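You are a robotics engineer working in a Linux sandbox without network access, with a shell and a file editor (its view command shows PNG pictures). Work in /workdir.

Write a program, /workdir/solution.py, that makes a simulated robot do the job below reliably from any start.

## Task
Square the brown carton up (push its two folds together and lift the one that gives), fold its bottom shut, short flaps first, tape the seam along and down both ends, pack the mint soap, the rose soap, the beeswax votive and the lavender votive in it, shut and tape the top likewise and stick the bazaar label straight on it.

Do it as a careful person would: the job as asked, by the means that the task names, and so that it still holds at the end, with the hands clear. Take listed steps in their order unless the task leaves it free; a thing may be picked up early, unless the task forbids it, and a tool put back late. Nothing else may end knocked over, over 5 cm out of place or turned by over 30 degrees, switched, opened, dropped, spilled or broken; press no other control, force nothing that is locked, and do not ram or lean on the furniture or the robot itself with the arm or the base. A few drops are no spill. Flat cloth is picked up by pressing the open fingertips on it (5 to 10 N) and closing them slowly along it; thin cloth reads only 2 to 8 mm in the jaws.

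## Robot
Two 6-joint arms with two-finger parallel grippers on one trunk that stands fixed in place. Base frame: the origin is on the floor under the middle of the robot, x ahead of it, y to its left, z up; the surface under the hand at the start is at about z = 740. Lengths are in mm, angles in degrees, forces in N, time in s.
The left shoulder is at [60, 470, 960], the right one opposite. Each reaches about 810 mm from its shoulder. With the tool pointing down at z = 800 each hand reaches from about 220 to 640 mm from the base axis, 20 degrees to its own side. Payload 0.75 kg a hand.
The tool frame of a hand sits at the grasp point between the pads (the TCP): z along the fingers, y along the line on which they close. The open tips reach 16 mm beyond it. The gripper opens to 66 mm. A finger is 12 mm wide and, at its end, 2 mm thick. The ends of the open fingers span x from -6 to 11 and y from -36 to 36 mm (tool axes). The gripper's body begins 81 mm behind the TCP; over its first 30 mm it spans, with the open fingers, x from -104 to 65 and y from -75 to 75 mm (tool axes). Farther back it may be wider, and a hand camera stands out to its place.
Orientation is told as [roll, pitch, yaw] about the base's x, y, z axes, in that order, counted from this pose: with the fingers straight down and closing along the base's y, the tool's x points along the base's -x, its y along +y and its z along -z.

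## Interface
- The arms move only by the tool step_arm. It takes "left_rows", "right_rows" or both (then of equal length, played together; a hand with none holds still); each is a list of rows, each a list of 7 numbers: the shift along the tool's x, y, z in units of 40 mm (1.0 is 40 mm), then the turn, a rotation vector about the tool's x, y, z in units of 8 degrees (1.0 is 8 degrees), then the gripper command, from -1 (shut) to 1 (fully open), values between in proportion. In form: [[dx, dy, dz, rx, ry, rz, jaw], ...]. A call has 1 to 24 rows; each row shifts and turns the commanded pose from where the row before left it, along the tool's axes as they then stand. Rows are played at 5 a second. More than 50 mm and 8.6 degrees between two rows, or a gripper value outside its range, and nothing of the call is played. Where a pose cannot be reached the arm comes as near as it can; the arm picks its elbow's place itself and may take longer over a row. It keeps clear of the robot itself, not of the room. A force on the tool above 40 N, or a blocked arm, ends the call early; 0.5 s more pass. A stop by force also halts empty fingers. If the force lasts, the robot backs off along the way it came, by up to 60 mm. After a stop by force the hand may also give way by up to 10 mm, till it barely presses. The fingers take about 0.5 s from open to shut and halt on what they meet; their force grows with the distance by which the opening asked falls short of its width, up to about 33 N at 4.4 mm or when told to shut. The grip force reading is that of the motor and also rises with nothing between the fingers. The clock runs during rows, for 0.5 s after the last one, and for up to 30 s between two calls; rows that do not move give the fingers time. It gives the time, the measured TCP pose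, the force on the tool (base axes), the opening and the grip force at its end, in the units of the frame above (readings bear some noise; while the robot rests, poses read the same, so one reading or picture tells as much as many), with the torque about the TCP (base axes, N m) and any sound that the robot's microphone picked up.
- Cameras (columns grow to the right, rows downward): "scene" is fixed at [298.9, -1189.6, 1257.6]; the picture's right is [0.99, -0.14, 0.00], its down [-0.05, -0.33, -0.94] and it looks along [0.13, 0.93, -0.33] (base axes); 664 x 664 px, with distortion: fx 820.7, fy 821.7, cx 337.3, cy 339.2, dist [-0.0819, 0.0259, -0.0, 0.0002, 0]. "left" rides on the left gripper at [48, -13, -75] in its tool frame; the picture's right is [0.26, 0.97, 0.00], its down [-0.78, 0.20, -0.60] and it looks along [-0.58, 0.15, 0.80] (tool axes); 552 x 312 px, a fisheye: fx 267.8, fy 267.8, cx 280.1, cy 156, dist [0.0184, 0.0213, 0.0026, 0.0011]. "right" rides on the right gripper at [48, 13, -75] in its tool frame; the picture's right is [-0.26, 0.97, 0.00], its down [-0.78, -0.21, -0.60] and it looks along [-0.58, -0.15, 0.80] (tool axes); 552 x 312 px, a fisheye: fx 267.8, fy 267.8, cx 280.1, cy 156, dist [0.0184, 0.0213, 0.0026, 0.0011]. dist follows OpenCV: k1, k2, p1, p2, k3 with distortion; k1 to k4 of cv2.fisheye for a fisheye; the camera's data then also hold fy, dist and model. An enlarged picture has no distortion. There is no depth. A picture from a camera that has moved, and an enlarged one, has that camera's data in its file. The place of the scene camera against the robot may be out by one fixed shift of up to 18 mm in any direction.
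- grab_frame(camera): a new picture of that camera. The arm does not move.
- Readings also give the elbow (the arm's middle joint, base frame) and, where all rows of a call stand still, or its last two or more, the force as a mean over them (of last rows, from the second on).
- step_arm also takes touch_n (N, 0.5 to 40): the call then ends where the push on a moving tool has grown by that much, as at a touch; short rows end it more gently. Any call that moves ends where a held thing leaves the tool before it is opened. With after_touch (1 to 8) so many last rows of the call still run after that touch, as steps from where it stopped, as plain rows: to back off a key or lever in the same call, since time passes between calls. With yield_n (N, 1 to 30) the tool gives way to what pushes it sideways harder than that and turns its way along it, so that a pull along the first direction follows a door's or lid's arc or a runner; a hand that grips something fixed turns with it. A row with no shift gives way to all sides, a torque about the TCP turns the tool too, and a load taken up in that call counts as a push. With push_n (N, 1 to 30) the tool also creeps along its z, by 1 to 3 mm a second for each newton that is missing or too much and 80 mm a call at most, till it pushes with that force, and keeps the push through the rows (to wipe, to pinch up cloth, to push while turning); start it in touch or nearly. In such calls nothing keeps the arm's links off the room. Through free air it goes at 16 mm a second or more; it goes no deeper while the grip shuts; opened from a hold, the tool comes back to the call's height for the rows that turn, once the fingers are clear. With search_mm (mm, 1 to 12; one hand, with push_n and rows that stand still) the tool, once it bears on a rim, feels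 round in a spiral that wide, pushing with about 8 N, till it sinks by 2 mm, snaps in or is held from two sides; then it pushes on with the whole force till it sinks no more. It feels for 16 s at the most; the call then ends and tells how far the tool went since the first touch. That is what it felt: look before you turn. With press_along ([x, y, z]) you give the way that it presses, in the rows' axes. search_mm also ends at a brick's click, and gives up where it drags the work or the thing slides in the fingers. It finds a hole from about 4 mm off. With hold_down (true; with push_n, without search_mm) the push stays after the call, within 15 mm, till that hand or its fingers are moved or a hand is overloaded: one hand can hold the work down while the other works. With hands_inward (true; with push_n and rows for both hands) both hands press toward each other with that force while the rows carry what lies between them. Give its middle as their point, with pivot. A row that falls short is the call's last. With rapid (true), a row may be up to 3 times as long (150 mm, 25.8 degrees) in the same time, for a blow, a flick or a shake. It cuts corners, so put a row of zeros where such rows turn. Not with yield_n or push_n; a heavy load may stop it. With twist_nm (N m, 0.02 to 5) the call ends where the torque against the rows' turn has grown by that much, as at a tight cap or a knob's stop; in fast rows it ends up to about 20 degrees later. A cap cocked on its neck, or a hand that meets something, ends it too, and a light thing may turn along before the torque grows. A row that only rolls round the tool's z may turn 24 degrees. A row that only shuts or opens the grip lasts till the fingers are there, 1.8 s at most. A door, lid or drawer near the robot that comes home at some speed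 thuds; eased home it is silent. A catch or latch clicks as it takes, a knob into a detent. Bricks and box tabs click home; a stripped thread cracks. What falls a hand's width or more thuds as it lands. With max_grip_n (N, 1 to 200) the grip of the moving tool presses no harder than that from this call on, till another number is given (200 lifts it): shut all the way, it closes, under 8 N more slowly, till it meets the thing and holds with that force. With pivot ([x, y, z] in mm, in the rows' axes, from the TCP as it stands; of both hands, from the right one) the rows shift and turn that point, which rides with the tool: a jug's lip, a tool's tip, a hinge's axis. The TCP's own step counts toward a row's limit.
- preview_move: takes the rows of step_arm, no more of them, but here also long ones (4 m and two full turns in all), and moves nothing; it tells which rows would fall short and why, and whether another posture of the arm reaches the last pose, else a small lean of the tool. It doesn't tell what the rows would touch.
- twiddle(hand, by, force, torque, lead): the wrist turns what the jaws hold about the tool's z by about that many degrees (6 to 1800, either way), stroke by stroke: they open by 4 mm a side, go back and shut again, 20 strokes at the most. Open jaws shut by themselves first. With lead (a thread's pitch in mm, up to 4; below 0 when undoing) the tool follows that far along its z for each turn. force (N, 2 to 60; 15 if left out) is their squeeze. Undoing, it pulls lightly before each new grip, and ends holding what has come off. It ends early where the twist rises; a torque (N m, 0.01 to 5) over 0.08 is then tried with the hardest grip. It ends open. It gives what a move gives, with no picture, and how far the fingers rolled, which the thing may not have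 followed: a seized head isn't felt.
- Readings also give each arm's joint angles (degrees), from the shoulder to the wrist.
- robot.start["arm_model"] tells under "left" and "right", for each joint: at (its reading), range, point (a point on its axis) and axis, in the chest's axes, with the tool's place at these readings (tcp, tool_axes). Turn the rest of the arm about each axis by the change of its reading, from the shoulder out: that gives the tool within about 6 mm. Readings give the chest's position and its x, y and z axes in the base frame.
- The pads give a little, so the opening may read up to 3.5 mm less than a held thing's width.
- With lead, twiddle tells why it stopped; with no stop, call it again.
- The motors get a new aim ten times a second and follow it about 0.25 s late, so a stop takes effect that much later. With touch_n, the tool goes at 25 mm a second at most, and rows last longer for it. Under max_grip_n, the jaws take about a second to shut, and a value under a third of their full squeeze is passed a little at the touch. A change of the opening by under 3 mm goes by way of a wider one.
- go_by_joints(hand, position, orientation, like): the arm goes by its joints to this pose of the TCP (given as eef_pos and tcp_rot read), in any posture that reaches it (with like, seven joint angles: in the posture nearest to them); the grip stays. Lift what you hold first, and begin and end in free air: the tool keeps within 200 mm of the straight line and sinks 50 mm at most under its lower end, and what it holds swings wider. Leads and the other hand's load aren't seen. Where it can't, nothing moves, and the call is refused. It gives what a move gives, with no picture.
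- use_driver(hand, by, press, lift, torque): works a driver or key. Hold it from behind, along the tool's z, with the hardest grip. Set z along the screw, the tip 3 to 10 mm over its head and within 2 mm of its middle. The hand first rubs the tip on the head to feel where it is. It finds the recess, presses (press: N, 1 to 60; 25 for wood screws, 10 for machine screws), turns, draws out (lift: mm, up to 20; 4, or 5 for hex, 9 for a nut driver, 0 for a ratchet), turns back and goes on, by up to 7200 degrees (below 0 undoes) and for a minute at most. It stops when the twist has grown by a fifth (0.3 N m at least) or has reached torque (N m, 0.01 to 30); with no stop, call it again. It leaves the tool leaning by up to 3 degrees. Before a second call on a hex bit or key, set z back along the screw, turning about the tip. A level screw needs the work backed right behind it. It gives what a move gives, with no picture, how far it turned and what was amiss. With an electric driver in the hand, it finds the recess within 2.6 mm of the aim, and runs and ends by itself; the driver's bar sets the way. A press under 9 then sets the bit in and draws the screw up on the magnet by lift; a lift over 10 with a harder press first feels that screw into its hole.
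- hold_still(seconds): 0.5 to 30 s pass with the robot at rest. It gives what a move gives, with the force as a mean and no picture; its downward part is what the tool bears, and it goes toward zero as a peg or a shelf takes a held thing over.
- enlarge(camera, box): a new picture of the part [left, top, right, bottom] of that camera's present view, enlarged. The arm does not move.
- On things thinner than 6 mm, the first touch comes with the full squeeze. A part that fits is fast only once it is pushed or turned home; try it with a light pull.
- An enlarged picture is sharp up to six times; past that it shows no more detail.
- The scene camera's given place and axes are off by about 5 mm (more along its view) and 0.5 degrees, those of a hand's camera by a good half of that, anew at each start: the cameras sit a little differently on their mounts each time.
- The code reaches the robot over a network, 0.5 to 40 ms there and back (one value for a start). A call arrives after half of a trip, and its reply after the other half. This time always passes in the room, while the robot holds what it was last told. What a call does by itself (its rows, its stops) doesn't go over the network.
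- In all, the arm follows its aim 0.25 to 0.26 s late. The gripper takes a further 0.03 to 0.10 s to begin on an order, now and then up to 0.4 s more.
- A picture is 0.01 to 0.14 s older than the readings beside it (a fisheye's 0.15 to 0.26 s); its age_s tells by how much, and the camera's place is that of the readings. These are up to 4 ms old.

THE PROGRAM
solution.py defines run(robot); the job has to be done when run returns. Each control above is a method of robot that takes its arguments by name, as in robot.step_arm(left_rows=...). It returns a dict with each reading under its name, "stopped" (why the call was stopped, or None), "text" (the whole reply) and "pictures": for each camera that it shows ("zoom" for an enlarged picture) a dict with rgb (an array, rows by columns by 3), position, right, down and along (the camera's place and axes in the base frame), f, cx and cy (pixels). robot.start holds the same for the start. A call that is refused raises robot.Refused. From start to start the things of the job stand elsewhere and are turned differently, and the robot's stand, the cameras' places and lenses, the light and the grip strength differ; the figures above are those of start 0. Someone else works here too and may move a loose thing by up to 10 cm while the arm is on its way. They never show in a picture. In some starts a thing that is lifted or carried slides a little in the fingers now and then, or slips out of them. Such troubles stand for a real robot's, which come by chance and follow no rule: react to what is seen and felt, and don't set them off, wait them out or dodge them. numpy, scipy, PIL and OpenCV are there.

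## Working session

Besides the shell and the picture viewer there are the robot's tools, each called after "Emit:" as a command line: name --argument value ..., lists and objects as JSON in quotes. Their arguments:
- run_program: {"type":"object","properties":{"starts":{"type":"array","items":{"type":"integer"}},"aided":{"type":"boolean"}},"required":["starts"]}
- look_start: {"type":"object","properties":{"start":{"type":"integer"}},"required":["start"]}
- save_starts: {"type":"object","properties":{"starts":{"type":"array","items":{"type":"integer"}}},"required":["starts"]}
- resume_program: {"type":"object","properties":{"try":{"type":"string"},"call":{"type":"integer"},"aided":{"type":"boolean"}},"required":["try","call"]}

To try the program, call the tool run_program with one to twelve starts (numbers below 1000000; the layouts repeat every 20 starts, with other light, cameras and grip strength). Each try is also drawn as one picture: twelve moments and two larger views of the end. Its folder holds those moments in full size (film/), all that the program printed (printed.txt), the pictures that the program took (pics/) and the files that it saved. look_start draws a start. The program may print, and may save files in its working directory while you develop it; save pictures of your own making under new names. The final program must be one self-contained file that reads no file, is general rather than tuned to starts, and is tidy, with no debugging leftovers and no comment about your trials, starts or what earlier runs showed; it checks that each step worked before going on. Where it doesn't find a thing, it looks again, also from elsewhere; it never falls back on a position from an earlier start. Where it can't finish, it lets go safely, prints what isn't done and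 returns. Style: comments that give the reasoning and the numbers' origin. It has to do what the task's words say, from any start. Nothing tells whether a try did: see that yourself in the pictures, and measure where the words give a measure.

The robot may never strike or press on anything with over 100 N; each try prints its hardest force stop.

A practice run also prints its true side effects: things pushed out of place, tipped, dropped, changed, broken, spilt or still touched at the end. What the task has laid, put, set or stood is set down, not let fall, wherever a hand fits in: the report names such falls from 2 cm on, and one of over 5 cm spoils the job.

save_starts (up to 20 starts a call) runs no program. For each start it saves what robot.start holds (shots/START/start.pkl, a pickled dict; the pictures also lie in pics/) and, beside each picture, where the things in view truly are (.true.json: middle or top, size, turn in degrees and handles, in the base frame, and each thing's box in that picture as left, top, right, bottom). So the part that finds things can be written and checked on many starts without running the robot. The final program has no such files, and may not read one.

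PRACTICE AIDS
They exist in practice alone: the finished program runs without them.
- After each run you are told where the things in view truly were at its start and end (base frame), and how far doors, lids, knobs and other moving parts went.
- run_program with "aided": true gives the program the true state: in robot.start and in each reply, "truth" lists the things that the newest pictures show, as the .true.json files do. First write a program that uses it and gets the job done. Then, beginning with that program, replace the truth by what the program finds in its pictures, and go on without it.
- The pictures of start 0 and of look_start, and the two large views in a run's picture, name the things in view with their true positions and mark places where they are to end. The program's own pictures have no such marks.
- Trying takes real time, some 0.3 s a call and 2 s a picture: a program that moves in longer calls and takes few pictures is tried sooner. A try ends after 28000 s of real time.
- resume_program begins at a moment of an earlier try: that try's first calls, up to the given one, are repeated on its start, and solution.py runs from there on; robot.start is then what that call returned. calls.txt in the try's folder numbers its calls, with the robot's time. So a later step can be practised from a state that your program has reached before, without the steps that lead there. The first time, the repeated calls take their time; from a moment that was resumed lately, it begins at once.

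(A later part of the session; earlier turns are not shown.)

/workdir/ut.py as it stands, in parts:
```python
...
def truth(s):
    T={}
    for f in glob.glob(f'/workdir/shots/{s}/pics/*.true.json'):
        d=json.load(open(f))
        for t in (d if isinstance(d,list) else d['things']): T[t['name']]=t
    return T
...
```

```bash
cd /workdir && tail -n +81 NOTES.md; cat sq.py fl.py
```

```text
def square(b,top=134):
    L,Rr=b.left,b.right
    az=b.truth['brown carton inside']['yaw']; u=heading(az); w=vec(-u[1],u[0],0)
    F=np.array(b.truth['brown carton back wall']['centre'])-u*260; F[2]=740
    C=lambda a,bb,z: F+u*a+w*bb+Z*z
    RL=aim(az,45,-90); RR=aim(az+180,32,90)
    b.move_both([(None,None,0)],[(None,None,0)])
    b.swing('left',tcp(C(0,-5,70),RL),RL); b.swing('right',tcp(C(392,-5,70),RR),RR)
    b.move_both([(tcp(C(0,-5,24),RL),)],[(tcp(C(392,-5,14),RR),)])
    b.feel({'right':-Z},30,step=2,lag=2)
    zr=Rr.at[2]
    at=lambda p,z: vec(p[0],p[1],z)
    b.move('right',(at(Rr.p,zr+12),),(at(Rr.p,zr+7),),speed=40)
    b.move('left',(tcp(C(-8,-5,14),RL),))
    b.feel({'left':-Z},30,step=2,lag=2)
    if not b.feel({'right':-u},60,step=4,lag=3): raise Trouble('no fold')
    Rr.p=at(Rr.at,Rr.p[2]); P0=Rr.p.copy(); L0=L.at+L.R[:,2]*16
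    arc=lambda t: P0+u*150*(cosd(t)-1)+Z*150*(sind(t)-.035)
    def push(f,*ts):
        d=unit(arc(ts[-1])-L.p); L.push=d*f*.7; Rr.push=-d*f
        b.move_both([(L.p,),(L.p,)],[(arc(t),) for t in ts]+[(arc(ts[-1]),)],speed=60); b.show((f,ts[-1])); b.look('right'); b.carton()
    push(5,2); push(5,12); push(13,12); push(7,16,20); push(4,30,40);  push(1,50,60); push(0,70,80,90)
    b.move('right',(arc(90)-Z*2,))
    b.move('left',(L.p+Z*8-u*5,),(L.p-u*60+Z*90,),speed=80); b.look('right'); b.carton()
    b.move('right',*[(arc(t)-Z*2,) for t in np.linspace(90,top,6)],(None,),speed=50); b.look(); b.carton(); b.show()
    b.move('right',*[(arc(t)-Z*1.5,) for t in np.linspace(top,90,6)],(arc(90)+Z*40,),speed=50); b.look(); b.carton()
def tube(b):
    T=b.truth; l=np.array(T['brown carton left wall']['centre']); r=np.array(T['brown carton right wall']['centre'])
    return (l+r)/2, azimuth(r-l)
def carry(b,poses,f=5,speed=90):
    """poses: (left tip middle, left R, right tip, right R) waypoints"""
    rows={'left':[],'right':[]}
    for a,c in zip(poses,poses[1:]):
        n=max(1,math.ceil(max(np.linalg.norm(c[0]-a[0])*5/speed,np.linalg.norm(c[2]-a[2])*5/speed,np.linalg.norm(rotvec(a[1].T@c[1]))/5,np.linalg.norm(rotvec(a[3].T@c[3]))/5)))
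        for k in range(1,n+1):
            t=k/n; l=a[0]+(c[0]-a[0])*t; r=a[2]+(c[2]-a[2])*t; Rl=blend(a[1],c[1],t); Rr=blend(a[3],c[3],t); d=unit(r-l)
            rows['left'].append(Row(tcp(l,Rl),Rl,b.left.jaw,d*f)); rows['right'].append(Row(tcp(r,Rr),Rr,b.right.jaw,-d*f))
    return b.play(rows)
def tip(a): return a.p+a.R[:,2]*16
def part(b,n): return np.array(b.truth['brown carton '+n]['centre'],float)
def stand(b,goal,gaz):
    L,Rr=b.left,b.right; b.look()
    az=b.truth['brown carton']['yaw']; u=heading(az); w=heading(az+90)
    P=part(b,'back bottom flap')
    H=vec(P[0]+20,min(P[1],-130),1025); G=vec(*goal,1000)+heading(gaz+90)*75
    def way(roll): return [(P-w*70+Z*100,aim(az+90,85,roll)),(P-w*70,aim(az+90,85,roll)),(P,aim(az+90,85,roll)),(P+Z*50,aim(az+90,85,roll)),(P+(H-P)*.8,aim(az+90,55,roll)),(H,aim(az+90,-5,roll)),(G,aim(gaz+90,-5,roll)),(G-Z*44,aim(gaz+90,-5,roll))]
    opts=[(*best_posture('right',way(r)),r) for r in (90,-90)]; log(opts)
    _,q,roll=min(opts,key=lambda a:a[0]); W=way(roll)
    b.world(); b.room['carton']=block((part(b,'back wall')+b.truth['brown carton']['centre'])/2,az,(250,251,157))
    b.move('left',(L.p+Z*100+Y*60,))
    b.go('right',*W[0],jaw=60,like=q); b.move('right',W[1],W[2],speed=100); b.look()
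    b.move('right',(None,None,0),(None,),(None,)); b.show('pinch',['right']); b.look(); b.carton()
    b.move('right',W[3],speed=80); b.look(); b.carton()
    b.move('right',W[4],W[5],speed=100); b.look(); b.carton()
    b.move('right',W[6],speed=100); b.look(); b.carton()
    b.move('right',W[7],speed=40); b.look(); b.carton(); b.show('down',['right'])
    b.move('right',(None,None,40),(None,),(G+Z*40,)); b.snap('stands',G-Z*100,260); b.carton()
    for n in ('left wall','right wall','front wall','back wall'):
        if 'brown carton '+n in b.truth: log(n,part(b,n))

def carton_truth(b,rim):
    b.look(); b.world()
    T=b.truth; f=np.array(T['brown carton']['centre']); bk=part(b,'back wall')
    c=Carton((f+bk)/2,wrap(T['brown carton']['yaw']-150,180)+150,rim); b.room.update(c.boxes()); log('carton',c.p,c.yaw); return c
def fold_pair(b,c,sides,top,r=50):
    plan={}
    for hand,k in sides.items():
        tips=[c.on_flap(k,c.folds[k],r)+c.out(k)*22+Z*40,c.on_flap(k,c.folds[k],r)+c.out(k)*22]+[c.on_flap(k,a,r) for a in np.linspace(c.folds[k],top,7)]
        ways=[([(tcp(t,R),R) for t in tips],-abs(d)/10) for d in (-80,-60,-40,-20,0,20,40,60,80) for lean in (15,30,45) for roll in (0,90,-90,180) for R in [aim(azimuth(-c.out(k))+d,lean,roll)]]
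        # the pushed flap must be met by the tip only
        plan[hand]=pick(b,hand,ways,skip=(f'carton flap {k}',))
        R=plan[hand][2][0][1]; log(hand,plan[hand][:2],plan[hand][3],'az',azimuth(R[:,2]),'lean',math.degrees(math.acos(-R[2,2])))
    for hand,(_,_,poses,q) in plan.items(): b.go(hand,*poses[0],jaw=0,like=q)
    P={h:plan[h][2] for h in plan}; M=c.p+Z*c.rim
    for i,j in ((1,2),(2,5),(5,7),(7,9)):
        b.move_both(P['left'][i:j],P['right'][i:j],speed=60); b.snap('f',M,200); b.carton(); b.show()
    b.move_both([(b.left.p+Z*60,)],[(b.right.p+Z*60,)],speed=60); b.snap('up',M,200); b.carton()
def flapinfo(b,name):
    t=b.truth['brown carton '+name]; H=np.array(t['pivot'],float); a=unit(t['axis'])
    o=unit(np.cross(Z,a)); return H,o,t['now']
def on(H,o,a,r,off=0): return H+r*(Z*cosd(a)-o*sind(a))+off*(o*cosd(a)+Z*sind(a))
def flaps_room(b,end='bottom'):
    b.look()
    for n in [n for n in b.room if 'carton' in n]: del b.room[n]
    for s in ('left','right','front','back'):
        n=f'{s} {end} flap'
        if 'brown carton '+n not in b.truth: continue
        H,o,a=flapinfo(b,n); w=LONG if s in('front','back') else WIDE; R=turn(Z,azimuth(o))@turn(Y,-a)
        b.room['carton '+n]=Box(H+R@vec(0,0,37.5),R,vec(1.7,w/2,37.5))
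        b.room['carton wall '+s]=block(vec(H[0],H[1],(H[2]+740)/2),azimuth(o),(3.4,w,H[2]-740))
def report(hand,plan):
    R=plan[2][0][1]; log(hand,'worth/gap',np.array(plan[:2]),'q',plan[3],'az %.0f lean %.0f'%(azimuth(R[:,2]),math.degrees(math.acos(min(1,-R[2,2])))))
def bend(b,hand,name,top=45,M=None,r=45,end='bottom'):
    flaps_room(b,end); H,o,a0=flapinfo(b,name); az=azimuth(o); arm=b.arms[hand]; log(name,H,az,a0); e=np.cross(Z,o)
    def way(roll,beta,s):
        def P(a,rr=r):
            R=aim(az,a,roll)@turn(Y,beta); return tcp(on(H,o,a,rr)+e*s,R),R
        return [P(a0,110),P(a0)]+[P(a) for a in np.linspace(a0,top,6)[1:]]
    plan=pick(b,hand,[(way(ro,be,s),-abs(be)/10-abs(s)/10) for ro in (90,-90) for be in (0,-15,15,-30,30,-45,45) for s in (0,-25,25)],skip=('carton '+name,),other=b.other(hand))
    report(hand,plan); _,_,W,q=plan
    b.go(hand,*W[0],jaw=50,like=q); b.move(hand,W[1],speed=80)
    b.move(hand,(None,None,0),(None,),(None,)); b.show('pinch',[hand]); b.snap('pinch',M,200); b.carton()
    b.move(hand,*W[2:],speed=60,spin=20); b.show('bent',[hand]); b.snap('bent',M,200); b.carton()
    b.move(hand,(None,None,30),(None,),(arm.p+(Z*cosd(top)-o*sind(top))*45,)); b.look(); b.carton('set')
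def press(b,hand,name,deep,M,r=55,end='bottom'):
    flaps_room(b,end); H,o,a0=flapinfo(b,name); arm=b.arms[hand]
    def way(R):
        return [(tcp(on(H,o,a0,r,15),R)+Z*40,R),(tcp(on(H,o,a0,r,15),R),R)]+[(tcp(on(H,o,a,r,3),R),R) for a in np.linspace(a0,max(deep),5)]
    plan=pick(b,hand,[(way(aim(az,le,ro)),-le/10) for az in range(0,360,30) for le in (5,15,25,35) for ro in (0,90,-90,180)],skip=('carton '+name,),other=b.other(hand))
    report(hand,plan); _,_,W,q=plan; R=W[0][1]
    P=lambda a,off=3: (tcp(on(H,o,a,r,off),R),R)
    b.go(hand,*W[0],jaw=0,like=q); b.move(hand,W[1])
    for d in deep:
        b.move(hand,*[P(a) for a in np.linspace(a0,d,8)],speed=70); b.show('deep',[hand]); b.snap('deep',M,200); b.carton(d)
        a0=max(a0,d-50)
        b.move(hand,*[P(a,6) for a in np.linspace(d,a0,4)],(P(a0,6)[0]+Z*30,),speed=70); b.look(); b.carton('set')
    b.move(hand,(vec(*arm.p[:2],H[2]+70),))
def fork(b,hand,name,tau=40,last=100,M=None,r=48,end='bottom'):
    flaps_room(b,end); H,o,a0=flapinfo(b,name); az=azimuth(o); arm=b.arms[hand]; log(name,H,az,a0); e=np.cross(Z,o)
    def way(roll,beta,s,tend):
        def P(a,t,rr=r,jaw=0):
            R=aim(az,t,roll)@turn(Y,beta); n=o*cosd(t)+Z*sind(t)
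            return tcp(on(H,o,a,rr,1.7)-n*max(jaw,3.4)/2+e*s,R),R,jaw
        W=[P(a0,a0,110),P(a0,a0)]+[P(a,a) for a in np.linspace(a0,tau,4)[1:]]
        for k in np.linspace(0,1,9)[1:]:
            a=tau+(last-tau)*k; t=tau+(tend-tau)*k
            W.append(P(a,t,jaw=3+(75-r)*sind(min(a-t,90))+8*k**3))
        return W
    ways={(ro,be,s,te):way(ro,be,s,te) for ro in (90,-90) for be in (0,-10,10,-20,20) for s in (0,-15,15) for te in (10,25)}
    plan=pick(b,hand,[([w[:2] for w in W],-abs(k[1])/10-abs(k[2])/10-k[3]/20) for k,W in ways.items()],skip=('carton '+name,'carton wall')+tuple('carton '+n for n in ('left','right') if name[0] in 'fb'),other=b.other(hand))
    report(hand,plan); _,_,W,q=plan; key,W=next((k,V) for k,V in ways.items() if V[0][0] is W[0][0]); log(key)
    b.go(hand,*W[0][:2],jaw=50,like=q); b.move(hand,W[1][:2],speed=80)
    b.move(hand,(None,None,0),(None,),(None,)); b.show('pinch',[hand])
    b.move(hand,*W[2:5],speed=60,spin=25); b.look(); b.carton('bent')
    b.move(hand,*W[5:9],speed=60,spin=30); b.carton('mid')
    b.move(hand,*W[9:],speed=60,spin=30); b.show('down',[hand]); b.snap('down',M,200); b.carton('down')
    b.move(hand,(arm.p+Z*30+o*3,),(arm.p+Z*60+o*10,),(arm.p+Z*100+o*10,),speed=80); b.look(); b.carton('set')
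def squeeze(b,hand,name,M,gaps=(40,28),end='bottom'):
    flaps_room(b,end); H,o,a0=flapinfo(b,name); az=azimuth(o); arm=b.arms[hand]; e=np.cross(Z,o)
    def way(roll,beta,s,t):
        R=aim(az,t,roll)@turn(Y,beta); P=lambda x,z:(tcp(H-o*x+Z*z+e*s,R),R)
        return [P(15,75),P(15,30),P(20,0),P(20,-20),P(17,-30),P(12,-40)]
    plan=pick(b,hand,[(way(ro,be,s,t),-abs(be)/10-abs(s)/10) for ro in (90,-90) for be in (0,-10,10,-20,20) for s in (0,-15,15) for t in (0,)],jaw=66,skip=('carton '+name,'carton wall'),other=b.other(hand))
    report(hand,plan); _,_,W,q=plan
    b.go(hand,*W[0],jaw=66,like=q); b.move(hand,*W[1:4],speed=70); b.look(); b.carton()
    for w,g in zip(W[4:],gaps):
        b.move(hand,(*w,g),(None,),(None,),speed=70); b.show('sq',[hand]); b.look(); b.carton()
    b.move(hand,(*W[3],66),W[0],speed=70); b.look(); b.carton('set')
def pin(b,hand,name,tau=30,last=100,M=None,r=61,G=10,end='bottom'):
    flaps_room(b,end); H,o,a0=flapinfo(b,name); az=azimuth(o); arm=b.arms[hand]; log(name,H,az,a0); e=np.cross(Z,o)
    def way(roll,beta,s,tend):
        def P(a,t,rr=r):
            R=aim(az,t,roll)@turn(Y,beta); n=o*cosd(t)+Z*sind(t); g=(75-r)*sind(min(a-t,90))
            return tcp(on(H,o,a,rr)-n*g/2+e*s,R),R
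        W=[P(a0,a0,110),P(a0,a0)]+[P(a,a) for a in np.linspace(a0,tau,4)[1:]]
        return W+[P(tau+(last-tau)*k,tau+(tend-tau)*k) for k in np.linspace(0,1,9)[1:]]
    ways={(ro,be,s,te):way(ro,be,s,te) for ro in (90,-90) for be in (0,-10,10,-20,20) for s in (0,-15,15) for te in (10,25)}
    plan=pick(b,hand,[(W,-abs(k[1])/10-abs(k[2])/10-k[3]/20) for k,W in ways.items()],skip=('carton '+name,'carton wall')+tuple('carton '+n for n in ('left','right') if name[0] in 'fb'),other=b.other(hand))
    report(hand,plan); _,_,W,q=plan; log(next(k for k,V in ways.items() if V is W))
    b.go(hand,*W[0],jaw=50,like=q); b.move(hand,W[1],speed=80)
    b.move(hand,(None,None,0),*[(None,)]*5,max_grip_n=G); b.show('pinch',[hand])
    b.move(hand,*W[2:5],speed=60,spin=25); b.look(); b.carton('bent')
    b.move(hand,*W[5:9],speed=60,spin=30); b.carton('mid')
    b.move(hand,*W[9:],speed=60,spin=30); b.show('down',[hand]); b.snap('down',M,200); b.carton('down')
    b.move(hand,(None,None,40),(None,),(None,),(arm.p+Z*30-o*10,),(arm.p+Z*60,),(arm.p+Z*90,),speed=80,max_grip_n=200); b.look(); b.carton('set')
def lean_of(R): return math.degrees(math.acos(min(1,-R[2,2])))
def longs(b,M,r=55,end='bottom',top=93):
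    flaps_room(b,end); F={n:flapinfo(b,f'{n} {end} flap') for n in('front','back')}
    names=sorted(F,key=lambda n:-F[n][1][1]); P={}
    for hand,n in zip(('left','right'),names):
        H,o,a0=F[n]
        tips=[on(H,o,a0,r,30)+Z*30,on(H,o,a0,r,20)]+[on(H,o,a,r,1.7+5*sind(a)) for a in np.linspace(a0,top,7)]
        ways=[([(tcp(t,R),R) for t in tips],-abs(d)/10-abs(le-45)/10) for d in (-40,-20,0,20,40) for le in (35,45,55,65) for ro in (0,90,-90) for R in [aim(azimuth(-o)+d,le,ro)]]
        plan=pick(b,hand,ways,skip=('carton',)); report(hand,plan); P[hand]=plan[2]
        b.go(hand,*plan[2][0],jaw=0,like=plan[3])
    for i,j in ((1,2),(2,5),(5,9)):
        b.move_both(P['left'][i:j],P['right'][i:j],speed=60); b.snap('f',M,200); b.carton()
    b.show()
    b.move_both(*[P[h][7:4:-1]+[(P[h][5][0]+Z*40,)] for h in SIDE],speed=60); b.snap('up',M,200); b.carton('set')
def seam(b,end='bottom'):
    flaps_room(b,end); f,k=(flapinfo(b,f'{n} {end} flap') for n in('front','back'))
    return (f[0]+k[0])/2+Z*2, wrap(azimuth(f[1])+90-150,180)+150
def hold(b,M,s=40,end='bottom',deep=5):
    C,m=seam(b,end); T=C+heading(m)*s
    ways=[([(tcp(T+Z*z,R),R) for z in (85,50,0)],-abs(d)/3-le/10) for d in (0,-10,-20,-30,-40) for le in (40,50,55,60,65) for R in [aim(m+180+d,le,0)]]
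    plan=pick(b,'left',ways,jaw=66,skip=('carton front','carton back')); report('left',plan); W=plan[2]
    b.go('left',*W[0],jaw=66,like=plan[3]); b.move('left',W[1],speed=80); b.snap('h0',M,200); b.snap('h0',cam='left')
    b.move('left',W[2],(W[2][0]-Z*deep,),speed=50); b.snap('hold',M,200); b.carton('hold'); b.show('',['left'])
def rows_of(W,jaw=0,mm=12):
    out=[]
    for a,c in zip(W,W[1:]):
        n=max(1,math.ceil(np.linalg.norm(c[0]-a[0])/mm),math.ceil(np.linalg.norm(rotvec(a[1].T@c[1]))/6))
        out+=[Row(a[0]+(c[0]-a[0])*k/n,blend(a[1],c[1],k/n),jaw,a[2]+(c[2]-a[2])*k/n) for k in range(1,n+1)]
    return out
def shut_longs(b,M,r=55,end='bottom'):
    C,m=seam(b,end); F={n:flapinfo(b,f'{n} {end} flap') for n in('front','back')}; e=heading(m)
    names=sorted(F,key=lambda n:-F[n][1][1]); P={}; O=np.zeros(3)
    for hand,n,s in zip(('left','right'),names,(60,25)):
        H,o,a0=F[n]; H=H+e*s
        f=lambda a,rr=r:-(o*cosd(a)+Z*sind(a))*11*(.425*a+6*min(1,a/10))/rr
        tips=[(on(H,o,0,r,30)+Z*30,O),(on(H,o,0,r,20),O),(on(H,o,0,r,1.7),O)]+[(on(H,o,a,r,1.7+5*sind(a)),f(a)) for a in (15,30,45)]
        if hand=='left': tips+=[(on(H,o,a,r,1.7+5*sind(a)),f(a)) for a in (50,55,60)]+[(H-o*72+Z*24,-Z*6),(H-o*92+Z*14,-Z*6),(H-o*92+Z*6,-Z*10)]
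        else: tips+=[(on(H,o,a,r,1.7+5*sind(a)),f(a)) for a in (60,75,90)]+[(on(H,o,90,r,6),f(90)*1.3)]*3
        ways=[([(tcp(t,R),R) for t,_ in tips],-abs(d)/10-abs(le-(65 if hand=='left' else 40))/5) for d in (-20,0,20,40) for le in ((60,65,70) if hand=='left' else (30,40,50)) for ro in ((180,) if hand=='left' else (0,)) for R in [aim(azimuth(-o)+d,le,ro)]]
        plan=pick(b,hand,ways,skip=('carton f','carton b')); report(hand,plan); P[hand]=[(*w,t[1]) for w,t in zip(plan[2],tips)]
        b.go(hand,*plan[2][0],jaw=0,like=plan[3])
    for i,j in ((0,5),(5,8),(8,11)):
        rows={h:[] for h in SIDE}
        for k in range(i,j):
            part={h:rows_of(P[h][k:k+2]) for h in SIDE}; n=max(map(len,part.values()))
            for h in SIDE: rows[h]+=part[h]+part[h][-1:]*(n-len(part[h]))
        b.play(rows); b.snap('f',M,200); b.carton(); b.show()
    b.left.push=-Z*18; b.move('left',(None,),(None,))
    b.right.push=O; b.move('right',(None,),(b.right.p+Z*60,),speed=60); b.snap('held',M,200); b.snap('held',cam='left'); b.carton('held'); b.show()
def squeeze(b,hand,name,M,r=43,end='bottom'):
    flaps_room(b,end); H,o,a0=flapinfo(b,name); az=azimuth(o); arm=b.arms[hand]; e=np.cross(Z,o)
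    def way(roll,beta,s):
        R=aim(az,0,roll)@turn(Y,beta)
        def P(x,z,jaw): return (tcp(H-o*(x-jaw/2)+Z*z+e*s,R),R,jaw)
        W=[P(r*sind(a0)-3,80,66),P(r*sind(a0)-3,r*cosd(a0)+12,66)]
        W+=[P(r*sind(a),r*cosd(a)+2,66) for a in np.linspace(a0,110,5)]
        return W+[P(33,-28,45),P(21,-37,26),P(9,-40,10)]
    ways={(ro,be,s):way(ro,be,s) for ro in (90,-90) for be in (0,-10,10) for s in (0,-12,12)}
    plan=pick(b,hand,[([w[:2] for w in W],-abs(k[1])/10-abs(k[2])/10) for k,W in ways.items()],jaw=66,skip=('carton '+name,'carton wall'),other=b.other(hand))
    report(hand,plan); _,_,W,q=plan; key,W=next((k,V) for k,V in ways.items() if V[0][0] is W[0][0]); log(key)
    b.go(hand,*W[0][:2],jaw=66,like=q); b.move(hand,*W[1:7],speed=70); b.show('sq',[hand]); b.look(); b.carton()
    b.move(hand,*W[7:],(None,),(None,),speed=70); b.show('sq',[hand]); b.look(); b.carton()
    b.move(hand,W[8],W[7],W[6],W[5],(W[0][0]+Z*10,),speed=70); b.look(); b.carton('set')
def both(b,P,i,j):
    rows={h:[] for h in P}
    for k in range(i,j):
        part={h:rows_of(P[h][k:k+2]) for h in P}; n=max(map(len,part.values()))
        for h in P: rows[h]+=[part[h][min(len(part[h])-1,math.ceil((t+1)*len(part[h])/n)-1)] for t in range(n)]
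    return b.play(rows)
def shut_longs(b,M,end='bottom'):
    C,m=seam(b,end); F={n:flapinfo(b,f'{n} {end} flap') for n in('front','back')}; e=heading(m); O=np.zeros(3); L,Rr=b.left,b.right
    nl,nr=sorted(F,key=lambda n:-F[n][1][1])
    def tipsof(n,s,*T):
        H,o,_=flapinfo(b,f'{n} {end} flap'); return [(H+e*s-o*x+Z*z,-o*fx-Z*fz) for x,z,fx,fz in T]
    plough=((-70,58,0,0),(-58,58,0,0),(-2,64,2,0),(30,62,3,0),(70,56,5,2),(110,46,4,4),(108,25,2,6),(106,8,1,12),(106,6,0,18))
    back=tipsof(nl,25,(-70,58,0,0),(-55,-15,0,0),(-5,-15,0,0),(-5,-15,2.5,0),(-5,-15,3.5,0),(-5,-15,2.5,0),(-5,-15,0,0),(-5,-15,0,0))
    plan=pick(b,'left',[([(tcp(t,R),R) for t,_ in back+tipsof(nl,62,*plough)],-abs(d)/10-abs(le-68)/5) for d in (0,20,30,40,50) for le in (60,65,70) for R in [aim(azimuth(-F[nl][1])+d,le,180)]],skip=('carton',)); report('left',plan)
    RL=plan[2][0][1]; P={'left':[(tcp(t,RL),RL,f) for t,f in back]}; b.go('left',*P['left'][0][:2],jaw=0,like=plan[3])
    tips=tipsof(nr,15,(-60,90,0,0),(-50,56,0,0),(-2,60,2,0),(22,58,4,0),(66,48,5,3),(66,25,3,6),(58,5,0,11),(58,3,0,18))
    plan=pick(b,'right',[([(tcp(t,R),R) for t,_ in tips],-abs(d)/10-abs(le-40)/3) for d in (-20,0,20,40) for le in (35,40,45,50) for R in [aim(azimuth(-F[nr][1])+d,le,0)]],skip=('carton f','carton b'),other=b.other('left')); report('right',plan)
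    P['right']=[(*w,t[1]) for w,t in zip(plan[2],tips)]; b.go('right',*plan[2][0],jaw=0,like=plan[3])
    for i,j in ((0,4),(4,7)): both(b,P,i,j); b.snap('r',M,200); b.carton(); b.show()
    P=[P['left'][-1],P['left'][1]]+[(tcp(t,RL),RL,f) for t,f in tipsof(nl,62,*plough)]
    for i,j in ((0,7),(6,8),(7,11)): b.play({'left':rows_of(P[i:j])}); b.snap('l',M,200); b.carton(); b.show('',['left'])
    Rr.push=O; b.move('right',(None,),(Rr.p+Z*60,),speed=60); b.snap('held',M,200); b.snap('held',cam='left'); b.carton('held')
```

```bash
cd /workdir && cat gunx.py tp.py fp.py pk.py exp.py dry.py ut.py lay.py mont.py
```

```text
GUN=dict(beta=53,roll=180)
def gun_axes(m,phi):
    f=math.radians(phi); a=-Z*math.cos(f)+m*math.sin(f); c=-Z*math.sin(f)-m*math.cos(f)
    return np.column_stack([a,c,np.cross(a,c)])
GRIP=vec(-48,-17.3,-5); ROLLER=vec(141.5,-50.5,0)
def gun_tcp(P,m,phi):
    G=gun_axes(m,phi); return P+G@(GRIP-ROLLER), G@aim(0,GUN['beta'],180)
def take_gun(b,G,yaw,beta=42):
    Rr=b.right; A=turn(Z,yaw); p=G+A@GRIP; R=aim(yaw,beta,180)
    W=[(p-R[:,2]*70+Z*30,R),(p-R[:,2]*50,R),(p,R),(p+Z*60,R)]; strain,q=best_posture('right',W); log('grasp',strain,q)
    b.go('right',*W[0],jaw=50,like=q); b.move('right',W[1],speed=80); b.settle('right'); b.snap('g',cam='right'); b.move('right',W[2],speed=80)
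    b.move('right',(None,None,0),(None,),(None,),(None,),max_grip_n=200); b.show('grip',['right']); b.snap('g',cam='right'); guninfo(b)
    b.move('right',W[3],speed=80); b.snap('g',cam='right'); guninfo(b)
GUN_BALLS=[(36,9,0,58),(135,-45,0,32),(95,-25,0,32),(-140,-17,0,20),(-100,-17,0,20)]
def gun_load():
    A=aim(0,GUN['beta'],180); return np.array([[*(A.T@(vec(*g[:3])-GRIP)),g[3]] for g in GUN_BALLS])
def guninfo(b,tag=''):
    t=b.truth['red tape gun']; Rr=b.right
    log(f'[{b.n}] gun',tag,t['centre'],t['yaw'],t['tilt'],'red tape gun' in b.fresh,'in tool',Rr.axes.T@(np.array(t['centre'])-Rr.at),Rr.axes.T@(np.array(t['handles'][0])-Rr.at) if t['handles'] else '',[ (n,x) for n,x in b.truth.items() if 'tape' in n and n!='red tape gun' and n in b.fresh])
O3=np.zeros(3)
def gplay(b,C,e,W,mm=10,**k):
    """W: (s,z,phi,push along e,push down)"""
    Rr=b.right; P=[(Rr.p,Rr.R,Rr.push)]+[(*gun_tcp(C+e*w[0]+Z*w[1],e,w[2]),e*w[3]-Z*w[4]) for w in W]
    return b.play({'right':rows_of(P,0,mm)},**k)
def roller(b):
    Rr=b.right; return Rr.at+Rr.axes@aim(0,GUN['beta'],180).T@(ROLLER-GRIP)
def tape_test(b):
    Rr=b.right; Rr.bias+=vec(0,-.35,-.2,0,0,0); Rr.restart(*Rr.neutral())
    C,m=seam(b); e=heading(m); log(C,m); M=C+Z*10
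    G=lambda *W,**k: gplay(b,C,e,W,**k)
    def tell(tag): d=roller(b)-C; log(f'[{b.n}]',tag,vec(d@e,d@np.cross(Z,e),d[2]),'o',Rr.opening)
    def see(tag,s,half=75,z=-20): tell(tag); b.snap(tag,M+e*s+Z*z,half)
    L=b.left; L.restart(*L.neutral()); L.lead[:]=0; L.push=-Z*18; L.sent=L.commands([Row(L.p,L.R,0)])[0]['sent']
    G((-145,-45,15,0,0)); b.settle('right'); tell('near')
    G((-124,-45,15,0,0),(-124,-45,15,7,0),(-124,-45,15,7.1,0)); tell('press')
    G((-124,-10,12,7,0),mm=6); tell('up'); s0=(roller(b)-C)@e
    for z in range(-6,22,3):
        G((-124,z,10,7,0))
        if (roller(b)-C)@e>s0+15: break
    s=(roller(b)-C)@e
    G((s,z,8,1,0),(s+6,5,5,1,4),(s+8,5,5,1,4),mm=5); tell('on')
    G((-50,5,-8,1,4),(0,5,-15,1,4)); tell('top')
    o=heading(m-90); p0=L.p.copy()
    def at(oo,s): p=tcp(C+o*oo+e*s,L.R); p[2]=p0[2]; return p
    log('left tip',(tip(L)-C)@o,(tip(L)-C)@e,tip(L)[2]-C[2])
    b.play({'left':rows_of([(p0,L.R,L.push),(p0,L.R,O3),(p0+Z*25,L.R,O3),(at(65,35)+Z*25,L.R,O3)])}); L.resync()
    G((50,5,-35,1,3),(100,6,-60,1,2)); p=at(15,35)
    b.play({'left':rows_of([(L.p,L.R,O3),(p+Z*20,L.R,O3),(p,L.R,O3),(p,L.R,-Z*7),(p,L.R,-Z*13),(p,L.R,-Z*13)])}); b.show('side',['left'])
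    tell('end')
    z0=roller(b)[2]
    for s in range(112,150,4):
        G((s,6,-60,1,2))
        if roller(b)[2]<z0-5: break
    G((s,-3,-60,-2,0),(124,-5,-60,-6,0),mm=3); G((124,-20,-60,-6,0),mm=3); G((124,-48,-60,-6,0),mm=6); tell('down')
    G((150,-48,-60,0,0),mm=6); tell('away'); G((160,30,-52,0,0),mm=10); tell('up'); G((140,60,-40,0,0)); tell('up')
    L.push=O3; b.move('left',(None,),(L.p+Z*60,),(L.p+Z*100+Y*120,)); b.carton()
    b.room['carton']=block(C*vec(1,1,0)+Z*830,m,(230,160,180)); Rr.load=gun_load(); Rr.resync()
    put_gun(b,vec(504,-451,769),10)
    b.go('left',C+e*220-Z*20,aim(-50,65,180),jaw=66); b.snap('l',cam='left'); b.snap('s',C,300)
def put_gun(b,G,yaw):
    Rr=b.right; A=turn(Z,yaw); p=G+A@GRIP; R=aim(yaw,GUN['beta'],180)
    W=[(p+Z*50,R),(p,R),(p-R[:,2]*60+Z*10,R),(p-R[:,2]*70+Z*70,R)]; strain,q=best_posture('right',W); log('put',strain,q)
    b.go('right',*W[0],like=q); b.settle('right'); b.snap('g',G,220); guninfo(b)
    b.move('right',(p+Z*15,),speed=60); b.feel({'right':-Z},40,step=3,lag=3); b.snap('g',G,220); guninfo(b)
    b.move('right',(None,None,50),(None,),(None,)); Rr.load=np.zeros((0,4)); Rr.bias-=vec(0,-.35,-.2,0,0,0)
    b.move('right',(Rr.p+Z*6,),*W[2:],speed=80); b.snap('g',G,220); guninfo(b)
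def swung(d,z,roll):
    """tool axes: rolled about the clamp axis d, then swung to point along z"""
    R=aim(azimuth(d),90,roll); ax=np.cross(d,z); a=math.degrees(math.asin(min(1,np.linalg.norm(ax))))
    return turn(ax,a)@R if a>1e-3 else R
def flip(b,C,m,goal,gm,F=10,h=832,jaw=0):
    L,Rr=b.left,b.right; O=np.zeros(3); A=vec(415,-170,945); AZ=95
    b.room['carton']=block(vec(*C[:2],830),m,(226,156,180))
    def pose(hand,c,az,roll,lean,toward,gap=0,f=F):
        d=-heading(az)*SIDE[hand]; z=aim(toward,lean)[:,2]; R=swung(d,z,roll)
        return tcp(c-d*(113+gap),R),R,d*f
    def way(hand,r0,sense):
        s=SIDE[hand]; LE=72 if s>0 else 60; r1=r0+180*sense*s; t0=(m+180 if s>0 else 100); t1=(gm+180 if s>0 else 100); tm=AZ+180*(s>0)
        c0=vec(*C[:2],h); c1=vec(*goal,740+918-h+1)
        W=[pose(hand,c0+Z*60,m,r0,LE,t0,35,0),pose(hand,c0,m,r0,LE,t0,25,0),pose(hand,c0,m,r0,LE,t0,0,0),pose(hand,c0,m,r0,LE,t0),pose(hand,c0+Z*50,m,r0,LE,t0),pose(hand,A,AZ,r0,90,tm)]
        W+=[pose(hand,A,AZ,r0+(r1-r0)*k/6,90,tm) for k in range(1,7)]
        return W+[pose(hand,c1+Z*50,gm,r1,LE,t1),pose(hand,c1,gm,r1,LE,t1),pose(hand,c1,gm,r1,LE,t1,0,0),pose(hand,c1,gm,r1,LE,t1,25,0),pose(hand,c1+Z*80,gm,r1,LE,t1,35,0)]
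    best=None
    for sense in (1,-1):
        plan={}
        for hand in SIDE:
            ways={r0:way(hand,r0,sense) for r0 in range(-180,180,30)}
            w=pick(b,hand,[([x[:2] for x in W],0) for W in ways.values()],skip=('carton',),enough=40)
            if w[2] is None: break
            r0=next(k for k,W in ways.items() if W[0][0] is w[2][0][0]); plan[hand]=(w[0],ways[r0],w[3]); log(sense,hand,r0,np.array(w[:2]),w[3])
        else:
            if best is None or sum(p[0] for p in plan.values())>sum(p[0] for p in best.values()): best=plan
    P={h_:best[h_][1] for h_ in SIDE}
    for hand in SIDE: b.go(hand,*P[hand][0][:2],jaw=jaw,like=best[hand][2])
    b.settle(*SIDE)
    for i,j in ((0,3),(3,4),(4,5),(5,8),(8,11),(11,12),(12,13),(13,16)):
        both(b,P,i,j); b.snap('f',A-Z*50,250); b.carton(); log(L.at-L.p,Rr.at-Rr.p)
def upright(b):
    b.look(); b.world(); T=b.truth
    f,k=(flapinfo(b,f'{n} top flap') for n in('front','back')); C=(f[0]+k[0])/2; m=wrap(azimuth(f[1])+90-135,180)+135
    c=Carton(C,m,C[2])
    for n in ('front','back','left','right'):
        H,o,a=flapinfo(b,n+' top flap'); c.folds[round(wrap(azimuth(o)-m)/90)%4]=a
    for n in [n for n in b.room if 'carton' in n]: del b.room[n]
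    b.room.update(c.boxes()); log('carton',c.p,round(m),c.rim,c.folds); return c
def spread(b,top=-54,r=55):
    c=upright(b); e=c.out(0); P={}; O=np.zeros(3); best=None
    for s in (70,55,40):
        plan={}
        for hand,k in (('left',3),('right',1)):
            o=c.out(k); H=c.hinge(k)+e*s
            f=lambda a:(o*cosd(a)+Z*sind(a))*11*(-.425*a+6*min(1,-a/10))/r
            T=[(H+Z*110-o*22,O),(H+Z*r-o*22,O),(H+Z*r-o*6,O)]+[(on(H,o,a,r,-4),f(a)) for a in np.linspace(0,top,5)[1:]]
            T+=[(T[4][0],O),(T[4][0]+Z*70-o*10,O)]
            ways={}
            for az in range(0,360,15):
                for le in (10,25,40,50):
                    for ro in (0,90,-90,180):
                        R=aim(az,le,ro)
                        if R[:,2]@o>-.12: ways[az,le,ro]=[(tcp(t,R),R,p) for t,p in T]
            other=None if hand=='left' else plan['other']
            w=pick(b,hand,[([x[:2] for x in W],0) for W in ways.values()],skip=(f'carton flap {k}',),enough=15,other=other)
            key=next(k_ for k_,W in ways.items() if W[0][0] is w[2][0][0]); log(s,hand,key,np.array(w[:2]),w[3]); plan[hand]=(w[0],ways[key],w[3])
            if hand=='left': pts,rad=arm_balls('left',follow('left',w[2][1:2],w[3]),b.left.balls(0)); plan['other']=(pts[0],rad)
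        if best is None or plan['left'][0]+plan['right'][0]>best['left'][0]+best['right'][0]: best=plan
    P={h:best[h][1] for h in SIDE}
    for h in SIDE: b.go(h,*P[h][0][:2],jaw=0,like=best[h][2])
    b.settle(*SIDE)
    for i,j in ((0,2),(2,6),(6,8)): both(b,P,i,j); b.snap('sp',c.p+Z*860,220); b.carton()
GOODS=('mint soap','rose soap','beeswax votive','lavender votive')
def grips(name,p,yaw,leans):
    azs=(yaw+90,yaw-90) if 'soap' in name else range(-180,180,10)
    return [(vec(p[0],p[1],TABLE_Z+(24 if 'soap' in name else 30)),aim(az,le,0),az,le) for az in azs for le in leans]
def fetch(b,hand,name,leans,like=None):
    b.look(); b.world(); t=b.truth[name]; b.room.pop(name); arm=b.arms[hand]
    G=grips(name,t['centre'],t['yaw'],leans); ways=[([(p+Z*70,R),(p,R)],-abs(le-28)/3) for p,R,az,le in G]
    w=pick(b,hand,ways,jaw=66,skip=('table',),other=b.other(hand))
    if w[2] is None or w[1]<-4: b.world(); return None
    g=next(g for g,W in zip(G,ways) if W[0] is w[2]); log(name,hand,g[2:],np.array(w[:2]))
    b.go(hand,*w[2][0],jaw=66,like=w[3]); b.settle(hand); b.move(hand,w[2][1],speed=80)
    b.move(hand,(None,None,0),(None,),(None,),max_grip_n=20); b.move(hand,w[2][0],speed=100); log('opening',arm.opening)
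    arm.load=np.array([[*(g[1].T@vec(0,0,-10)),32]]); return g
def lay(b,hand,W,q,width):
    arm=b.arms[hand]; b.go(hand,*W[0],like=q); b.settle(hand); b.move(hand,(W[1][0]+Z*10,),speed=70); b.feel({hand:-Z},24,step=3,lag=2)
    b.move(hand,(None,None,width+9),(None,),(None,)); arm.load=np.zeros((0,4)); b.move(hand,W[0],speed=80)
def pack(b):
    slots={'mint soap':(-36,30,12),'rose soap':(36,30,12),'beeswax votive':(-30,-43,25),'lavender votive':(30,-43,25)}
    b.go('left',vec(300,250,1000),aim(-40,30,0)); b.go('right',vec(300,-420,1000),aim(20,30,0))
    for name,(s,u,yaw) in slots.items():
        c=upright(b); g=fetch(b,'right',name,(25,30))
        if g is None:
            g=fetch(b,'left',name,(15,25,35,45)); ways=[]
            for x in (360,390,420):
                for y in (-20,10,40):
                    for az in ((-120,-100,60,80) if 'soap' in name else (-60,)):
                        p=vec(x,y,g[0][2]); R=aim(az,g[3],0); R2=aim(az%180,28,0)
                        m2=pick(b,'right',[([(p+Z*70,R2),(p,R2)],0)],jaw=66,skip=('table',))[0]
                        ways.append(([(p+Z*70,R),(p,R)],m2))
            w=pick(b,'left',ways,jaw=60,skip=('table',)); log('relay',w[2][1][0],np.array(w[:2])); lay(b,'left',w[2],w[3],48)
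            b.go('left',vec(300,250,1000),aim(-40,30,0)); g=fetch(b,'right',name,(25,30))
        c=upright(b); p=c.p+c.out(0)*s+c.out(3)*u+Z*(g[0][2]+5); ways=[]
        for dy in (-10,0,10):
            R=aim(c.yaw-90*np.sign(u)+(yaw+dy)*np.sign(s*u),g[3],0); ways.append(([(p+Z*175,R),(p,R)],-abs(dy)/5))
        b.right.load=b.right.load*vec(1,1,1,0); w=pick(b,'right',ways,jaw=56,skip=('table',)); log('slot',np.array(w[:2]),w[3]); b.right.load[:,3]=32
        lay(b,'right',w[2],w[3],48); b.snap('in',cam='right'); t=b.truth[name]; d=np.array(t['centre'])-c.p; log(name,'at',d@c.out(0),d@c.out(3),d[2],t['tilt'])
def pack1(b,name,s,u,yaw):
    c=upright(b); g=fetch(b,'right',name,(25,30))
    if g is None:
        for hand in SIDE:
            g=fetch(b,hand,name,(15,25,35,40,45,50,55))
            if g: break
        ways=[]
        for x in (360,390,420):
            for y in (-20,10,40):
                for az in ((-120,-100,60,80) if 'soap' in name else (-60,-40,60,80)):
                    p=vec(x,y,g[0][2]); R=aim(az,g[3],0); R2=aim(az%180 if 'soap' in name else 60,28,0)
                    m2=pick(b,'right',[([(p+Z*70,R2),(p,R2)],0)],jaw=66,skip=('table',))[0]
                    ways.append(([(p+Z*70,R),(p,R)],m2))
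        w=pick(b,hand,ways,jaw=60,skip=('table',)); log('relay',w[2][1][0],np.array(w[:2])); lay(b,hand,w[2],w[3],48)
        b.go('left',vec(300,250,1000),aim(-40,30,0)); g=fetch(b,'right',name,(25,30))
    c=upright(b); p=c.p+c.out(0)*s+c.out(3)*u+Z*(g[0][2]+5); ways=[]
    for dy in (-10,0,10):
        R=aim(c.yaw-90*np.sign(u)+(yaw+dy)*np.sign(s*u),g[3],0); ways.append(([(p+Z*175,R),(p,R)],-abs(dy)/5))
    b.right.load=b.right.load*vec(1,1,1,0); w=pick(b,'right',ways,jaw=56,skip=('table',)); log('slot',np.array(w[:2]),w[3]); b.right.load[:,3]=32
    lay(b,'right',w[2],w[3],48); t=b.truth[name]; d=np.array(t['centre'])-c.p; log(name,'at',d@c.out(0),d@c.out(3),d[2],t['tilt'])
def run(robot):
    b=Dev(robot); c=upright(b); M=c.p+Z*850
    for n in GOODS[:3]: b.truth.pop(n,None); b.room.pop(n,None)
    for n in ('left top flap','right top flap'):
        pin(b,'right',n,M=M,G=7,last=85,end='top'); squeeze(b,'right',n,M,end='top')
    b.snap('top',M,200); upright(b)
    shut_longs(b,M,'top')
"""dry.py START: runs solution.py on a kinematic mock (no contacts) to catch reach errors."""
import sys,os,pickle,runpy,numpy as np
from ut import *
s=int(sys.argv[1]); st=pickle.load(open(f'/workdir/shots/{s}/start.pkl','rb')); st['truth']=list(truth(s).values())
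st['truth'].append(dict(name='red tape gun',centre=[504,-451,769],yaw=10,tilt=0,handles=[]))
for t in st['truth']:
    if os.environ.get('T') and t['name'] in eval(os.environ['T']): t['centre']=eval(os.environ['T'])[t['name']]
st['truth'].append(dict(name='brown carton',centre=[460,-40,742],yaw=-90,tilt=0))
if len(sys.argv)>3:
    T={t['name']:t for t in st['truth']}
    for n,name,kw,r in records(sys.argv[2]):
        if n<=int(sys.argv[3]):
            T.update({t['name']:t for t in r.get('truth') or []}); st.update({k:x for k,x in r.items() if k!='truth'})
    st['truth']=list(T.values())
os.makedirs('/tmp/dry',exist_ok=True); os.chdir('/tmp/dry')
G=runpy.run_path('/workdir/solution.py'); G=G['run'].__globals__
class Mock:
    class Refused(Exception): pass
    def __init__(m):
        m.start=st; m.t=0; m.n=0
        m.q={h:np.delete(np.array(st[h+'_joint angles']),2) for h in SIDE}
        m.c={h:links(h,m.q[h]+G['SAG'])[2:] for h in SIDE}; m.j={h:st[h+'_opening'] for h in SIDE}
    def reply(m,**k):
        r=dict(st); r['pictures']={}; r['text']=''; r['stopped']=None; r['t']=m.t; m.n+=1
        for h in SIDE:
            p,R=links(h,m.q[h])[2:]
            r[h+'_eef_pos']=p; r[h+'_tcp_rot']=to_rpy(R); r[h+'_joint angles']=np.insert(m.q[h],2,0); r[h+'_opening']=m.j[h]
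        r.update(k); return r
    def step_arm(m,**k):
        for h in SIDE:
            for row in k.get(h+'_rows',[]):
                p,R=m.c[h]; m.c[h]=p+R@np.array(row[:3])*40,R@from_rotvec(np.array(row[3:6])*8); m.j[h]=(row[6]+1)*33
                q=G['nearest_posture'](h,*m.c[h],m.q[h])
                if q is not None: m.q[h]=q-G['SAG']
        m.t+=.5+.2*len(k.get('left_rows') or k.get('right_rows')); return m.reply()
    def go_by_joints(m,hand,position,orientation,like):
        m.c[hand]=np.array(position),from_rpy(orientation); m.q[hand]=np.delete(like,2); m.t+=3; return m.reply()
    def grab_frame(m,camera): return m.reply(pictures={camera:st['pictures'][camera]})
    def enlarge(m,camera,box): return m.reply(pictures={'zoom':st['pictures'][camera]})
    def hold_still(m,seconds): return m.reply()
def feel(self,ways,reach,*a,**k):
    self.play({h:self.arms[h].plan([(self.arms[h].p+d*reach*.5,)],100,30) for h,d in ways.items()}); return set(ways)
G['Body'].feel=feel
m=Mock(); G['run'](m); print('dry ok',m.n,'calls',round(m.t),'s')
import json,glob,pickle,sys,numpy as np,cv2
exec(open('/workdir/src/kin.py').read()); exec(open('/workdir/src/cam.py').read())
np.set_printoptions(suppress=True,linewidth=200,precision=1)
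def load(stem):
    d=json.load(open(stem+'.json')); d['rgb']=cv2.imread(stem+'.png')[...,::-1]; return View(d)
def truth(s):
    T={}
    for f in glob.glob(f'/workdir/shots/{s}/pics/*.true.json'):
        d=json.load(open(f))
        for t in (d if isinstance(d,list) else d['things']): T[t['name']]=t
    return T
def rectify(v,O,a,b,ra,rb,k):
    jj,ii=np.meshgrid(np.arange(ra[0],ra[1],1/k),np.arange(rb[1],rb[0],-1/k))
    px=v.pixels(O+jj[...,None]*a+ii[...,None]*b).astype(np.float32)
    return cv2.remap(np.ascontiguousarray(v.rgb[...,::-1]),px[...,0],px[...,1],cv2.INTER_CUBIC)
def records(run):
    f=open(glob.glob(f'/workdir/runs/{run}*')[-1]+'/rec.pkl','rb')
    while True:
        try: yield pickle.load(f)
        except EOFError: return
def torques(r,h):
    q=np.delete(np.array(r[h+'_joint angles']),2); pts,dirs,p,R=links(h,q)
    return q,np.cross(dirs,p-pts)@np.array(r[h+'_wrist_force'])/1000+dirs@np.array(r[h+'_torque'])
import json,glob,pickle,numpy as np,cv2
exec(open('src/kin.py').read()); exec(open('src/cam.py').read())
def truth(s):
    T={}
    for f in glob.glob(f'shots/{s}/pics/*.true.json'):
        d=json.load(open(f))
        for t in (d if isinstance(d,list) else d['things']): T[t['name']]=t
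    return T
if __name__=='__main__':
  ims=[]
  for s in range(20):
    T=truth(s); st=pickle.load(open(f'shots/{s}/start.pkl','rb')); v=View(st['pictures']['scene'])
    k=0.36; W,H=int(1150*k),int(720*k)
    jj,ii=np.meshgrid(np.arange(W),np.arange(H)); P=np.stack([880-ii/k,400-jj/k,np.full(ii.shape,745.)],-1)
    px=v.pixels(P).astype(np.float32); im=cv2.remap(v.rgb[...,::-1],px[...,0],px[...,1],cv2.INTER_LINEAR).copy()
    to=lambda p:(int((400-p[1])*k),int((880-p[0])*k))
    def rect(c,yaw,a,b,col):
        u=heading(yaw);w=heading(yaw+90);c=np.array(c,float)
        cv2.polylines(im,[np.array([to(c+u*a/2*i+w*b/2*j) for i,j in((1,1),(1,-1),(-1,-1),(-1,1))])],True,col,1)
    for n,t in T.items():
        if 'size' in t and 'centre' in t and 'carton' not in n: rect(t['centre'],t['yaw'],*t['size'][:2],(0,0,255))
    t=T['brown carton inside']; u=heading(t['yaw']); 
    c=np.array(T['brown carton back wall']['centre'])-u*75; rect(c,t['yaw'],370,251,(255,0,0))
    cv2.putText(im,str(s),(3,18),0,.6,(0,255,255),2)
    for x in(300,400,500,600): cv2.circle(im,to((x,0)),2,(0,0,0),-1);cv2.circle(im,to((x,-470)),2,(0,0,0),-1)
    ims.append(im)
  cv2.imwrite('pics/a.png',np.vstack([np.hstack(ims[i:i+4]) for i in range(0,20,4)]))
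import sys,cv2,numpy as np,os
out,cols,w=sys.argv[1],int(sys.argv[2]),int(sys.argv[3]); cells=[]
for f in sys.argv[4:]:
    im=cv2.imread(f); im=cv2.resize(im,(w,round(im.shape[0]*w/im.shape[1])),interpolation=cv2.INTER_AREA)
    cv2.putText(im,os.path.basename(f).rsplit('.',1)[0],(2,12),0,.45,(0,255,255),1); cells.append(im)
cells.sort(key=lambda c:-c.shape[0])
rows=[]
for i in range(0,len(cells),cols):
    r=cells[i:i+cols]; h=max(c.shape[0] for c in r); row=np.zeros((h,w*cols,3),np.uint8)
    for k,c in enumerate(r): row[:c.shape[0],k*w:k*w+w]=c
    rows.append(row)
cv2.imwrite(out,np.vstack(rows))
```

View /workdir/start0/pics/000_scene.png

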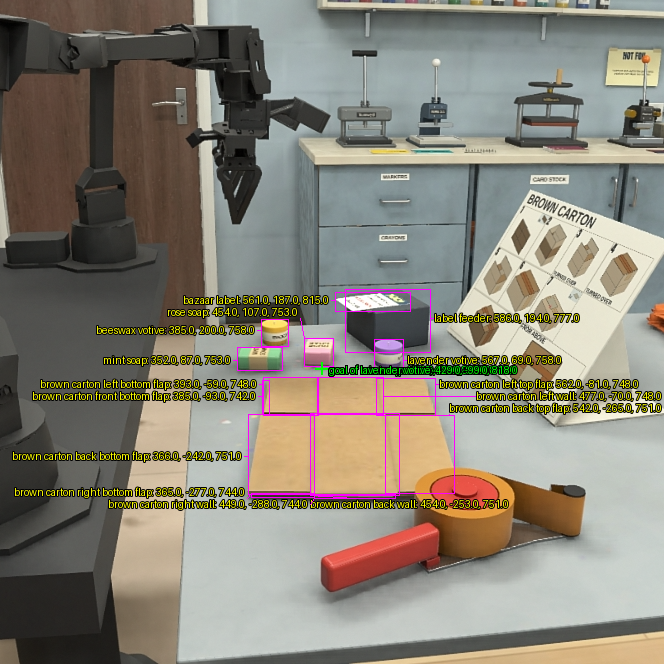

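```bash
cd /workdir && ls pics/ runs/001* runs/002* runs/003* | head -70; python3 -c "
from ut import *
T=truth(13)
for n,t in T.items():
    if 'label' in n or 'goal' in n: print(n,t)
"; tail -30 runs/062*/printed.txt
```

```text
pics/:
a.png
b.png
m0.png
m12.png
m18.png
m6.png

runs/002_start0:
calls.txt
film
film.png
pics
printed.txt
solution.py

runs/003_start0:
film
film.png
pics
printed.txt
solution.py
bazaar label {'name': 'bazaar label', 'centre': [625.0, 220.0, 815.0], 'size': [76.0, 114.0, 0.0], 'yaw': -90.0, 'tilt': 0, 'foot_top_z': [814.0, 816.0], 'box': [147, 124, 190, 198]}
label feeder {'name': 'label feeder', 'centre': [651.0, 220.0, 777.0], 'size': [120.0, 118.0, 75.0], 'yaw': -90.0, 'tilt': 0, 'foot_top_z': [740.0, 815.0], 'box': [143, 113, 220, 214]}
Traceback (most recent call last):
  File "solution.py", line 1096, in run
    shut_longs(b,M,'top')
    ~~~~~~~~~~^^^^^^^^^^^
  File "solution.py", line 915, in shut_longs
    plan=pick(b,'left',[([(tcp(t,R),R) for t,_ in back+tipsof(nl,62,*plough)],-abs(d)/10-abs(le-68)/5) for d in (0,20,30,40,50) for le in (60,65,70) for R in [aim(azimuth(-F[nl][1])+d,le,180)]],skip=('carton',)); report('left',plan)
                                                                                                                                                                                                                     ~~~~~~^^^^^^^^^^^^^
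  File "solution.py", line 765, in report
    R=plan[2][0][1]; log(hand,'worth/gap',np.array(plan[:2]),'q',plan[3],'az %.0f lean %.0f'%(azimuth(R[:,2]),math.degrees(math.acos(min(1,-R[2,2])))))
      ~~~~~~~^^^
TypeError: 'NoneType' object is not subscriptablels: cannot access 'runs/001*': No such file or directory
```

```bash
cd /workdir && ls runs/002_start0/pics runs/003_start0/pics | head -40; ls runs | head -20; python3 -c "
from ut import *
for s in (0,13):
  T=truth(s)
  print(s,list(T))
  for n,t in T.items():
    if 'goal' in n or 'card' in n or 'instr' in n: print(n,t)
"
```

```text
runs/002_start0/pics:
000_left.json
000_left.png
000_right.json
000_right.png
000_scene.json
000_scene.png
001_zoom.json
001_zoom.png
002_zoom.json
002_zoom.png
003_zoom.json
003_zoom.png
004_zoom.json
004_zoom.png
005_zoom.json
005_zoom.png
006_zoom.json
006_zoom.png
008_right.json
008_right.png
009_zoom.json
009_zoom.png

runs/003_start0/pics:
000_left.json
000_left.png
000_right.json
000_right.png
000_scene.json
000_scene.png
002_start0
003_start0
004_start0
005_start0
006_start0
007_start0
008_start2
008_start3
009_start0
010_start0
011_start0
012_start0
013_start0
014_start18
015_start13
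016_start13
017_start13
018_start13
019_start13
020_start13
0 ['mint soap', 'brown carton inside', 'rose soap', 'beeswax votive', 'lavender votive', 'bazaar label', 'brown carton back bottom flap', 'brown carton front bottom flap', 'brown carton left bottom flap', 'brown carton right bottom flap', 'brown carton back wall', 'brown carton left wall', 'brown carton right wall', 'label feeder', 'brown carton back top flap', 'brown carton left top flap']
13 ['brown carton', 'mint soap', 'brown carton inside', 'rose soap', 'beeswax votive', 'lavender votive', 'bazaar label', 'brown carton front bottom flap', 'brown carton left bottom flap', 'brown carton back bottom flap', 'brown carton left wall', 'brown carton back wall', 'brown carton right bottom flap', 'label feeder', 'brown carton right wall', 'brown carton left top flap']
```

```bash
cd /workdir && python3 mont.py pics/a.png 3 640 runs/002_start0/pics/00[1-6]_zoom.png
```

```text
(no output)
```

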